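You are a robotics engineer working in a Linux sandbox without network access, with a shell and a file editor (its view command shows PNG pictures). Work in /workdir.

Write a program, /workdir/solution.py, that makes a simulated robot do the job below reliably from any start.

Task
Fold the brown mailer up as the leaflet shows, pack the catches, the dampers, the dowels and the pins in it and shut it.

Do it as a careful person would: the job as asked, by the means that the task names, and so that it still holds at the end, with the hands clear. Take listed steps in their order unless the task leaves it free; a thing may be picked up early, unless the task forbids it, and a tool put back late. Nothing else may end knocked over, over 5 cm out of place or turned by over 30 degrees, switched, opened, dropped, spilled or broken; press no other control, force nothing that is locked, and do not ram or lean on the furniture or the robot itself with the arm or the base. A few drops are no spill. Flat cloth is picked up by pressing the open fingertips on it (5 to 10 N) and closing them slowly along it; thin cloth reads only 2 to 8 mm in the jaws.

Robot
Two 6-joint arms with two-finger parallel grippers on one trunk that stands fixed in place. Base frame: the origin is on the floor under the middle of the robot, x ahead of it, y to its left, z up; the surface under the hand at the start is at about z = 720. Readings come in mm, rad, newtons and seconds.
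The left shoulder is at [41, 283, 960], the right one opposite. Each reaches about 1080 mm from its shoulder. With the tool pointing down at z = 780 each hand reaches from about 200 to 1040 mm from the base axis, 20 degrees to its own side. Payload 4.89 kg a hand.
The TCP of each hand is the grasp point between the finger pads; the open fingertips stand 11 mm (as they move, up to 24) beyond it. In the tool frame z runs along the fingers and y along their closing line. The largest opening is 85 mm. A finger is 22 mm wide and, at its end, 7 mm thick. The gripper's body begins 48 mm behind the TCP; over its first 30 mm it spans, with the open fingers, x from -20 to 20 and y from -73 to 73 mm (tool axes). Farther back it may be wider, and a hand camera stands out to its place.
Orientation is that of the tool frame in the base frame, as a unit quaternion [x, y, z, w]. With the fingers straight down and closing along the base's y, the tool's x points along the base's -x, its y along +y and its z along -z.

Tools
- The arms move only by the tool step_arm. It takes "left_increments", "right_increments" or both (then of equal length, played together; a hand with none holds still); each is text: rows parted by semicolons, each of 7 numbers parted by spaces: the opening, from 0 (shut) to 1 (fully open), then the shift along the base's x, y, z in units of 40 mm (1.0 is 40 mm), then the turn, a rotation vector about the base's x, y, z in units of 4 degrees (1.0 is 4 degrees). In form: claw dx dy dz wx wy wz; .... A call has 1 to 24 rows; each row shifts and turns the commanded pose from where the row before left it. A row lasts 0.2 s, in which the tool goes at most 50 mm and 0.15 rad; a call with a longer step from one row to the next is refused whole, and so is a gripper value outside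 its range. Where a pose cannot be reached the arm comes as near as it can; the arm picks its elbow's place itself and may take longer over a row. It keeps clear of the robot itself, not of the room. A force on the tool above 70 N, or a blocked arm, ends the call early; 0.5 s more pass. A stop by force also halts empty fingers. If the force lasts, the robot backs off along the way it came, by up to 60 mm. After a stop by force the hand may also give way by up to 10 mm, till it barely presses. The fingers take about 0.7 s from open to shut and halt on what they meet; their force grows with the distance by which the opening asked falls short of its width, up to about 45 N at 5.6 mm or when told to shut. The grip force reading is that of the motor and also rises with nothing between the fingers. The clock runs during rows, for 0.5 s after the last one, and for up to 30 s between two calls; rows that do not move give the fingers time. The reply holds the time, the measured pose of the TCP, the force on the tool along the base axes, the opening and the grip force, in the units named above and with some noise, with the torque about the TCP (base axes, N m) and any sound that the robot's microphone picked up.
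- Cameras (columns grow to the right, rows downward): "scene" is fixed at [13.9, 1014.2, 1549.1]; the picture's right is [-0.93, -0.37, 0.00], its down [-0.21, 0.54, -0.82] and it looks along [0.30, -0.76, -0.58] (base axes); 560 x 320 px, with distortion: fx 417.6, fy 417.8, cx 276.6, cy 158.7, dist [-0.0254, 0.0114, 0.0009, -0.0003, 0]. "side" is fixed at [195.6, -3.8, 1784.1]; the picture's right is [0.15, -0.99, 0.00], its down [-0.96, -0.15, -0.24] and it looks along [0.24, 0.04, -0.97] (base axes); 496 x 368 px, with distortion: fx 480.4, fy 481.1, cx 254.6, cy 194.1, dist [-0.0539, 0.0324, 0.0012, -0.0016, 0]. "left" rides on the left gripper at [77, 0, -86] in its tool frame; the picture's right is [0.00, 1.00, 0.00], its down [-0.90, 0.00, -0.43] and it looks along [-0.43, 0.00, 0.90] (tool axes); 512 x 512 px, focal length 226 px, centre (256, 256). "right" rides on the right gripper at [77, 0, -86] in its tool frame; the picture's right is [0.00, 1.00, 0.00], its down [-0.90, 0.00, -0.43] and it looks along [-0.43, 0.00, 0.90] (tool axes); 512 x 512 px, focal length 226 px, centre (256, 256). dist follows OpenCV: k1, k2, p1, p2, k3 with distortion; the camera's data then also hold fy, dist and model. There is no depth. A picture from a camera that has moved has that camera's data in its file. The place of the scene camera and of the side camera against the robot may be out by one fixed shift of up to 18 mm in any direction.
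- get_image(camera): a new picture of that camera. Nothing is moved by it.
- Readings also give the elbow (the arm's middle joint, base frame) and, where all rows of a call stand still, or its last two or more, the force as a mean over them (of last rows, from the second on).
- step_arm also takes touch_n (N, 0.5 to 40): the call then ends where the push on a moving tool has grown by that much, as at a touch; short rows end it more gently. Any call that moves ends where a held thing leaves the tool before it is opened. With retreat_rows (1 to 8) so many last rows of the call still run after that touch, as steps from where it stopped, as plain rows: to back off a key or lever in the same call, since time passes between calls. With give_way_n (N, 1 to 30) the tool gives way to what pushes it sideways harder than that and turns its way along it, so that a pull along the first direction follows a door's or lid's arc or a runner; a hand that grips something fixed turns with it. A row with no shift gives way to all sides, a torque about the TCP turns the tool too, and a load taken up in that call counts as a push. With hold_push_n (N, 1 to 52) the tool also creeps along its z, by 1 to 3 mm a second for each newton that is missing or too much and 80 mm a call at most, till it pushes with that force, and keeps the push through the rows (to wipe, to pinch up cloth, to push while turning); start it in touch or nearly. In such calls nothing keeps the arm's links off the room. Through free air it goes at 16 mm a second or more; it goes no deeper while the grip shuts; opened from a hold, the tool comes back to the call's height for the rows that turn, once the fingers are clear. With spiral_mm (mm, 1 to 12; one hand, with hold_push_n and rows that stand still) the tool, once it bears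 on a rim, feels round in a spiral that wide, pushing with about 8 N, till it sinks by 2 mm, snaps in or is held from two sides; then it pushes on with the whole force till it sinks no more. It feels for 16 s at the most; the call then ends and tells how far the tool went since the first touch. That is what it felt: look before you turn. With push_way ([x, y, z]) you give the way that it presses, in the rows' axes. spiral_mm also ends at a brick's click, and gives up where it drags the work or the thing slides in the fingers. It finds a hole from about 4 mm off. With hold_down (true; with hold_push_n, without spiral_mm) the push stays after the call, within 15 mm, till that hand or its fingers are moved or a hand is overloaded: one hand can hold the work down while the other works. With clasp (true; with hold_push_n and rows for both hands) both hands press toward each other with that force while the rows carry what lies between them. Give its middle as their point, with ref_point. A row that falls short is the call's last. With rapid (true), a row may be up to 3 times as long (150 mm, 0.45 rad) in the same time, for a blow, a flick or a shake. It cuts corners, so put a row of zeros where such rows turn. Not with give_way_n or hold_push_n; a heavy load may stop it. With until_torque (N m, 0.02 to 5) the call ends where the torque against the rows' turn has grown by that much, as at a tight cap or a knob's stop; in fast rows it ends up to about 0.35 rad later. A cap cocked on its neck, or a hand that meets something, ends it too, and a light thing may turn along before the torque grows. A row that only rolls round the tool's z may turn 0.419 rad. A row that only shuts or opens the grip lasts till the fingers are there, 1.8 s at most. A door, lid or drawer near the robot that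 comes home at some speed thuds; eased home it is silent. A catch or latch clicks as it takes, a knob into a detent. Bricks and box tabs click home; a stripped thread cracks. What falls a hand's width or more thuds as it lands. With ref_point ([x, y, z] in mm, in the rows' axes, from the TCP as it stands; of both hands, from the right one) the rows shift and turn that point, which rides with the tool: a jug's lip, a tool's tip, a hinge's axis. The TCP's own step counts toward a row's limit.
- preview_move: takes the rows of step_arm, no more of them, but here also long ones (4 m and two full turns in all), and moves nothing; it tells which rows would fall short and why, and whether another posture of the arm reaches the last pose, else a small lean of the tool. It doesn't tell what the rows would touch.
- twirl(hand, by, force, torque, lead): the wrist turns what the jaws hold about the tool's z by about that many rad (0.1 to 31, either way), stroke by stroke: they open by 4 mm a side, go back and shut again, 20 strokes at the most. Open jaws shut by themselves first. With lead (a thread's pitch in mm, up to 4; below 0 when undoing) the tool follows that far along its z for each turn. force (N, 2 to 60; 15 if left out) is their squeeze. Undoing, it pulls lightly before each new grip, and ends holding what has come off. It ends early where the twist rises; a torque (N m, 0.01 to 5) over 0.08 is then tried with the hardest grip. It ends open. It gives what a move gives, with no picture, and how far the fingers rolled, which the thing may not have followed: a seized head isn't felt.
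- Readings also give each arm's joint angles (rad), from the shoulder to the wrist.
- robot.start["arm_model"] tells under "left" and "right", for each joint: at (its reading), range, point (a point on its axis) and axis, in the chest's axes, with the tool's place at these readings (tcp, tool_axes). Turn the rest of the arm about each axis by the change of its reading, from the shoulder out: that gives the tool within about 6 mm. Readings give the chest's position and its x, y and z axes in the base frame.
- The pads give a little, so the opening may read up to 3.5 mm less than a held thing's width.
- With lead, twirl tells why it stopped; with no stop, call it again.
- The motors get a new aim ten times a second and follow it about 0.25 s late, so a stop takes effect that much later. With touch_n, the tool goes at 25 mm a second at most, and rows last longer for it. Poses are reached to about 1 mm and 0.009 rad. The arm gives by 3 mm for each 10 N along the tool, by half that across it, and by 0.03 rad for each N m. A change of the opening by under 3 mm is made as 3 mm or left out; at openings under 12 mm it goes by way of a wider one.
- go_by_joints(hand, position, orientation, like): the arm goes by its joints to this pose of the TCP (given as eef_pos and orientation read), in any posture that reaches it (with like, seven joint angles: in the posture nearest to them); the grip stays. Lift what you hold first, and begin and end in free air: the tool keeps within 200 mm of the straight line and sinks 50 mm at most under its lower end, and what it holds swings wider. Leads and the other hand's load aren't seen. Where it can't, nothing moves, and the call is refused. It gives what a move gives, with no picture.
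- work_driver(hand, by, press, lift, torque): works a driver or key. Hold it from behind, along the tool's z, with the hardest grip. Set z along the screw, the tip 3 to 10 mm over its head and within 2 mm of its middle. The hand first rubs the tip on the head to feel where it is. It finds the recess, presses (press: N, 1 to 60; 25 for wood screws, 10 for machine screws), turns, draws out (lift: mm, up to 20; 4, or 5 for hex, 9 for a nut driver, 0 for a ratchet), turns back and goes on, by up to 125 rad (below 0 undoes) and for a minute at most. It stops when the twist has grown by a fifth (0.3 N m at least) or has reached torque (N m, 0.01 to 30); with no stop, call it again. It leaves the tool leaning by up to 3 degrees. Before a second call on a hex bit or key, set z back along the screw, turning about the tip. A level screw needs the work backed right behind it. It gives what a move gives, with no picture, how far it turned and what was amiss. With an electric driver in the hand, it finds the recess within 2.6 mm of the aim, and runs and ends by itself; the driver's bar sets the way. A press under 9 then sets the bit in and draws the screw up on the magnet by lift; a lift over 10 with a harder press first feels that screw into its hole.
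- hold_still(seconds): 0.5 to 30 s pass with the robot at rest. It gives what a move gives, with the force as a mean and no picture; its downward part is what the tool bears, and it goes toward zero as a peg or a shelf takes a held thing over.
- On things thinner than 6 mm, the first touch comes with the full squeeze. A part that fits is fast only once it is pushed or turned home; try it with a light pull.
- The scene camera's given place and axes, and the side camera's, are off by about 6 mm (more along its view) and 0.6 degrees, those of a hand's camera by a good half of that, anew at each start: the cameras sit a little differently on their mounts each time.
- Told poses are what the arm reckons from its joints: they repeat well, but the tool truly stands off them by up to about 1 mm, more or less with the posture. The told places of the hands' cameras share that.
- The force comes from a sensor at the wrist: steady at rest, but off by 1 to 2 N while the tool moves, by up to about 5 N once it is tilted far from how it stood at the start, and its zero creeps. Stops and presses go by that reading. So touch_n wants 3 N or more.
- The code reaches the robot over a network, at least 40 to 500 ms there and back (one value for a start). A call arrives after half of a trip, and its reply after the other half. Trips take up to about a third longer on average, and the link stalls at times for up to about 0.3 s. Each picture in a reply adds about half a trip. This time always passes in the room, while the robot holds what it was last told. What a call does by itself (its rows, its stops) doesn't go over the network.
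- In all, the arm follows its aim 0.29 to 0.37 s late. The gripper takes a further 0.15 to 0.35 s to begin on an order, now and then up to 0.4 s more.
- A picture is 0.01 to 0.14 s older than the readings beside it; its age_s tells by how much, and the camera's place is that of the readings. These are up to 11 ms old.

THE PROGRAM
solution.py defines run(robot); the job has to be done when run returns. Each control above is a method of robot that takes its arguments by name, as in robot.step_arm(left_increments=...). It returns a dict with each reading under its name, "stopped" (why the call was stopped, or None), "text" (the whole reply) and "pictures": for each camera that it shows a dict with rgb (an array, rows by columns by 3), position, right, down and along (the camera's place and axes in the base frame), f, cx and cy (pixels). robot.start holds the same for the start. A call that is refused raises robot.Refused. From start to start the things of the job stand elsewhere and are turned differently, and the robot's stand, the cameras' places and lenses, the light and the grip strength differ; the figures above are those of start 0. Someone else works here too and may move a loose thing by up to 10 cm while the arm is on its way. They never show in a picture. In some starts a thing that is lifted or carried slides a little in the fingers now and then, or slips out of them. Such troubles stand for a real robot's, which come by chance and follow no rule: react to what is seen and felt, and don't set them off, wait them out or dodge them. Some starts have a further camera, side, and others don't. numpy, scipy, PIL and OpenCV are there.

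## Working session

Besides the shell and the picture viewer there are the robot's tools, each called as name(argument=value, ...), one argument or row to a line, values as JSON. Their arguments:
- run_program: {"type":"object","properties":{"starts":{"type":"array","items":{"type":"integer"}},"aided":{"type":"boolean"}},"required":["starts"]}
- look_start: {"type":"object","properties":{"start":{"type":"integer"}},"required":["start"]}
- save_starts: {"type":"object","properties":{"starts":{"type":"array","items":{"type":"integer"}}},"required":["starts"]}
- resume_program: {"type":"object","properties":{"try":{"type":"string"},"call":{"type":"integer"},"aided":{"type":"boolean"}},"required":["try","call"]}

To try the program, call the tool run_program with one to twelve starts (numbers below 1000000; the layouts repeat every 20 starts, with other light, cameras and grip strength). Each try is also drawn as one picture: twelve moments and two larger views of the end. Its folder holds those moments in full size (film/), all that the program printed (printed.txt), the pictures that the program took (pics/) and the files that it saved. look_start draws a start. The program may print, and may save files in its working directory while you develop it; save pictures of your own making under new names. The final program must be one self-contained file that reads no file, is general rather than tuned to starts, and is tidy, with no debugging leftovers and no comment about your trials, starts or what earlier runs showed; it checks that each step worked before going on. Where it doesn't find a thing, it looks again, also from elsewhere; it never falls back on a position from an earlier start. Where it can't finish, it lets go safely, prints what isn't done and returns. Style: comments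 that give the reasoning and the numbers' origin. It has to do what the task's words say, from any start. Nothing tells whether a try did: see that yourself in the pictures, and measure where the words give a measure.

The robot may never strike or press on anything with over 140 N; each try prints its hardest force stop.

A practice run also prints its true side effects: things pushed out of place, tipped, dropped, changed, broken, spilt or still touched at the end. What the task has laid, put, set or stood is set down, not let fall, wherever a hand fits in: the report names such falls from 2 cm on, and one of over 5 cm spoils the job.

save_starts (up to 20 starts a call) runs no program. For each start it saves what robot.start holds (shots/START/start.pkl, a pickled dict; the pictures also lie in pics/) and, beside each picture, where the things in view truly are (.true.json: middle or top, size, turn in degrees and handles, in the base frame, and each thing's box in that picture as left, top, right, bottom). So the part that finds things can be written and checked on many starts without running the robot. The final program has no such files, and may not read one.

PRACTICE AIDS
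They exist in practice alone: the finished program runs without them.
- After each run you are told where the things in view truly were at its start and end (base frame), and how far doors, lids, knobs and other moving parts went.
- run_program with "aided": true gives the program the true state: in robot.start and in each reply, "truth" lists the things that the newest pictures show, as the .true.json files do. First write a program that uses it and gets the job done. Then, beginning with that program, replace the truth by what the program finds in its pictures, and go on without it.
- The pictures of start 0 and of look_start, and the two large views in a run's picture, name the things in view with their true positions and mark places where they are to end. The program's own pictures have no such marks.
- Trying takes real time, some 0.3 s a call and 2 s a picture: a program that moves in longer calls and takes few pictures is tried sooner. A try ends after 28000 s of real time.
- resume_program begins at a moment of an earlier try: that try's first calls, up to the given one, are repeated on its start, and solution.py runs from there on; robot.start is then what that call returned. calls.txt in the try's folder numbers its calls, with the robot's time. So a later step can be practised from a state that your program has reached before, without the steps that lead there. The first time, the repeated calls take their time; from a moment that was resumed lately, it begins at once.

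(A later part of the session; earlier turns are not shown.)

```bash
cd /workdir; wc -l src/*.py
```

```text
   272 src/a_base.py
   475 src/b_see.py
   361 src/c_lay.py
   612 src/d_fold.py
    43 src/e_main.py
    13 src/mk.py
    98 src/z_dev.py
  1874 total
```

```bash
cd /workdir; cat src/a_base.py
```

```text
"""Fold the brown mailer as its leaflet shows, pack the four cartons in it and shut it.

Lengths are in mm, angles in degrees, forces in newtons. Most moves are given in the mailer's frame: its origin is the
middle of the floor panel, on the table; y runs toward the lid, x to the right of that. Everything is found with the
two hand cameras, which are close to the work. The sizes of the things and of the gripper were measured in pictures.

Folded card springs back: a crease keeps about 0.58 x (largest angle - 11). So each one is bent well past its goal.
Fingers meet hard things at 5 or 6 mm a second, since the arm is 0.3 s late and gives by only 1 mm for 3 N.
"""
import math
import re
from functools import partial

import cv2
import numpy as np
from scipy.spatial.transform import Rotation

RETRIES = 4                   # how often a step that has failed is begun anew
TABLE = 720.0                 # the height of the table top
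BOARD = 2.7                   # the thickness of the mailer's board
# Points of the tool frame by which moves are given.
END = (0, 0, 24)              # the end of the shut fingers
BALL = 3.0                    # the radius to which a fingertip is rounded
TIP = (0, 0, 24 - BALL)       # the middle of that rounding
KNOB = (0, 0, 15)             # the middle of the shut fingers, where they reach their full thickness


class Snag(Exception):
    """A move or a check has failed."""


def need(condition, complaint):
    if not condition:
        raise Snag(complaint)


def sin(a): return math.sin(math.radians(a))
def cos(a): return math.cos(math.radians(a))
def vec(*a): return np.array(a, float)
def polar(r, a): return vec(r * cos(a), r * sin(a))
def wrap(a): return (a + 180) % 360 - 180
def turn_z(a): return np.array([(cos(a), -sin(a), 0), (sin(a), cos(a), 0), (0, 0, 1)])


def attitude(spin, lean_x, lean_y):
    """The axes of a tool that points down with its camera toward azimuth spin, and then leans along x and y."""
    upright = np.column_stack([(cos(spin), sin(spin), 0), (sin(spin), -cos(spin), 0), (0, 0, -1)])
    return Rotation.from_rotvec(np.radians([-lean_y, lean_x, 0])).as_matrix() @ upright


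def reach(opening):
    """How far the fingertips stand beyond the TCP. They swing on 57 mm links: 24 mm when shut, 11 mm when open."""
    return math.sqrt(57 ** 2 - (opening / 2 - 6) ** 2) - 32.7


def hand_rods(opening):
    """Rods (one end, other end, radius) in the tool frame that cover the fingers, and those that cover the rest."""
    half, tip = opening / 2, reach(opening)
    fingers = [((0, 0, -62), (0, 0, -70), 24)]
    for s in (-1, 1):
        fingers += [((0, s * (half + 6), tip - 5), (0, s * (half + 6), tip - 38), 14),
                    ((0, s * (half + 14), tip - 46), (0, s * 46, -64), 20),
                    ((0, s * half, tip - 42), (0, s * 13, -60), 19)]
    return fingers, [((-30, 0, -102), (82, 0, -102), 30), ((0, 0, -130), (0, 0, -300), 56)]


def balls(rods, p, R):
    """The rods as rows of balls (middle, radius), with the tool at p and R."""
    return [(p + R @ middle, r) for a, b, r in rods for middle in np.linspace(a, b, int(2 * math.dist(a, b) / r) + 2)]


class Frame:
    """A place and heading on the table top."""

    def __init__(self, x, y, yaw):
        self.origin, self.yaw, self.R, self.state = vec(x, y, TABLE), yaw, turn_z(yaw), dict(x=x, y=y, yaw=yaw)

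    @classmethod
    def of(cls, state): return cls(state['x'], state['y'], state['yaw'])

    def out(self, points): return self.origin + np.asarray(points, float) @ self.R.T
    def into(self, points): return (np.asarray(points, float) - self.origin) @ self.R


BASE = Frame(0, 0, 0)


# ---------------------------------------------------------------- moving the arms

class Hand:
    """Collects a path of commanded poses, one for each row of 0.2 s, till it is run."""

    def __init__(self, rig, name, side):
        self.rig, self.name, self.side = rig, name, side      # side: the sign of the mailer's x on which it works
        self.path, self.angles, self.w, self.point = [], vec(180, 0, 0), self.width, vec(*END)
        self.zero, self.loaded = np.zeros(3), False           # the force sensor's zero; whether it holds a carton
        self.grey, self.mount = None, np.zeros(6)             # the table's colour in its camera; that camera's error
        self.resync()

    @property
    def width(self): return self.rig.last[self.name + '_width']

    @property
    def squeeze(self): return self.rig.last[self.name + '_grasp_force']

    @property
    def other(self): return self.rig.left if self is self.rig.right else self.rig.right

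    def pose(self):
        last = self.rig.last
        return vec(*last[self.name + '_eef_pos']), Rotation.from_quat(last[self.name + '_orientation']).as_matrix()

    def resync(self):
        """Take the measured pose for the commanded one, as the robot does after a stop or on letting go of a load."""
        self.p, self.R = self.sent = self.pose()
        return self.read_angles()

    def read_angles(self):
        """Work out spin and lean from the commanded attitude."""
        axis = np.cross([0, 0, 1], -self.R[:, 2])
        axis *= math.atan2(np.linalg.norm(axis), -self.R[2, 2]) / max(np.linalg.norm(axis), 1e-9)
        x = Rotation.from_rotvec(-axis).apply(self.R[:, 0])
        spin = self.angles[0] + wrap(math.degrees(math.atan2(x[1], x[0])) - self.angles[0])
        self.angles = vec(spin, math.degrees(axis[1]), -math.degrees(axis[0]))
        return self

    def step(self, p, R, w):
        self.p, self.R = p, R
        self.path.append((p, R, w))

    def to(self, frame, place, spin=None, lean=None, w=None, point=None, speed=150, rate=35, steps=None):
        """Take a point of the tool straight to a place; spin and lean are those of attitude(), in this frame.

        The opening w changes at once, or along the way if the number of steps is given."""
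        w_before, start, goal = self.w, self.angles, self.angles.copy()
        if w is not None:
            self.w = w
        if point is not None:
            self.point = vec(*point)
        if spin is not None:
            goal[0] = (spin + frame.yaw) % 360                # the wrist's range has its middle at 180
        if lean is not None:
            goal[1:] = frame.R[:2, :2] @ lean
        a, b = self.p + self.R @ self.point, frame.out(place)
        turn = abs(goal[0] - start[0]) + np.linalg.norm(goal[1:] - start[1:])
        n = steps or max(1, math.ceil(max(np.linalg.norm(b - a) / speed, turn / rate) / .2 - 1e-6))
        for k in range(1, n + 1):
            R = attitude(*(start + (goal - start) * k / n))
            opening = w_before + (self.w - w_before) * k / n if steps else self.w
            self.step(a + (b - a) * k / n - R @ self.point, R, opening)
        self.angles = goal
        return self

    def by(self, frame, shift, **how): return self.to(frame, self.aim(frame) + shift, **how)

    def swing(self, frame, pivot, turn, rate=20):
        """Turn the whole hand about a pivot by a rotation vector."""
        pivot, turn, p, R = frame.out(pivot), frame.R @ turn, self.p, self.R
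        n = math.ceil(np.linalg.norm(turn) / (.2 * rate))
        for k in range(1, n + 1):
            part = Rotation.from_rotvec(turn * k / n, degrees=True).as_matrix()
            self.step(pivot + part @ (p - pivot), part @ R, self.w)
        return self.read_angles()

    def wait(self, rows=2, w=None):
        if w is not None:
            self.w = w
        self.path += [(self.p, self.R, self.w)] * rows
        return self

    def run(self, **options):
        self.rig.run(**options)
        return self

    def rest(self):
        """Run the path and two more rows, in which the arm catches up."""
        return self.wait().run()

    def settle(self):
        """Come to rest, and go on from where the hand truly is."""
        return self.rest().resync()

    def hold_down(self, newtons):
        """Have the robot keep up a downward push. A mere commanded depth is given up if the other hand is stopped."""
        return self.wait(3).run(hold_push_n=round(newtons + self.zero[2], 1), hold_down=True, push_way=[0, 0, -1])

    def rows(self, poses):
        """The text for step_arm, in its units of 40 mm and 4 degrees. A row makes up for the last one's rounding."""
        text = []
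        for p, R, w in poses:
            shift = np.round((p - self.sent[0]) / 40, 3)
            twist = np.round(Rotation.from_matrix(R @ self.sent[1].T).as_rotvec(degrees=True) / 4, 3)
            turn = Rotation.from_rotvec(twist * 4, degrees=True).as_matrix()
            self.sent = self.sent[0] + shift * 40, turn @ self.sent[1]
            text.append(' '.join('%.3f' % v for v in (min(w / 85, 1), *shift, *twist)))
        return '; '.join(text)

    def aim(self, frame):
        """Where the path leaves the tool's point."""
        return frame.into(self.p + self.R @ self.point)

    def at(self, frame):
        """Where the tool's point was last measured."""
        p, R = self.pose()
        return frame.into(p + R @ self.point)

    def raw_force(self):
        last = self.rig.last
        return vec(*last.get(self.name + '_mean force', last[self.name + '_ft_force']))

    def tare(self):
        """The sensor's zero creeps and shifts with the tool's tilt, so it is taken just before each touch."""
        self.zero = self.raw_force()
        return self

    def force(self, frame): return (self.raw_force() - self.zero) @ frame.R

    def can_reach(self, place, R):
        """Can the shut fingers' end be at this place and attitude? The lengths are those of the arm's model.

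        The wrist has to keep 285 mm from the arm's base, the two long links span 817, and the last joint rolls the
        tool 175 degrees either way from the arm's own heading. All three get a margin."""
        wrist = place - 266 * R[:, 2] - (60, -420 * self.side, 960)
        radius = math.hypot(*wrist[:2])
        if radius < 305 or place[0] < 235:
            return False
        # The links move in an upright plane, 134 mm beside the wrist; a last link of 100 mm is square to the tool.
        heading = math.degrees(math.atan2(wrist[1], wrist[0]) - self.side * math.asin(134 / radius))
        ahead = vec(*polar(1, heading), 0)
        lean = math.degrees(math.atan2(-R[:, 2] @ ahead, -R[2, 2]))
        roll = math.degrees(math.atan2(-R[1, 0], -R[0, 0])) - heading
        return np.linalg.norm((wrist @ ahead, wrist[2]) - polar(100, -lean)) < 795 and abs(roll) < 163


class Rig:
    """The robot with its two hands, its last reply and the number of clicks heard."""

    def __init__(self, robot):
        self.robot, self.last, self.clicks = robot, robot.start, 0
        self.hands = self.left, self.right = Hand(self, 'left', -1), Hand(self, 'right', 1)

    def run(self, carrying=False, **options):
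        """Play the hands' paths together, 24 rows a call. A stop raises Snag, unless it is a touch as asked."""
        hands = [hand for hand in self.hands if hand.path]
        n = max((len(hand.path) for hand in hands), default=0)
        paths = {hand: hand.wait(n - len(hand.path)).path for hand in hands}
        for hand in hands:
            hand.path = []
        done = 0
        while done < n:
            for hand in hands: margin(hand, paths[hand][done:done + 24])  #D
            rows = {hand.name + '_increments': hand.rows(paths[hand][done:done + 24]) for hand in hands}
            self.last = self.robot.step_arm(**rows, **options)
            note(self.last)  #D
            why, text = self.last['stopped'], self.last['text']
            self.clicks += sum(line.count('click') for line in text.splitlines() if line.startswith('heard'))
            if why and 'left the tool' in why and not carrying:
                # Card that slides off a finger counts as a thing lost; the rest of the path still holds.
                done += int(re.search(r'in row (\d+)', text).group(1)) - 1
                for hand in hands:
                    hand.sent = hand.pose()
            elif why or 'out of reach' in text:
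                for hand in hands:
                    hand.resync()
                need(why and 'touch_n' in options, why or 'a pose was out of reach')
                return
            else:
                done += 24

    def shoot(self, *hands):
        return [Shot(hand, self.robot.get_image(camera=hand.name)['pictures'][hand.name])
                for hand in hands or self.hands]
```

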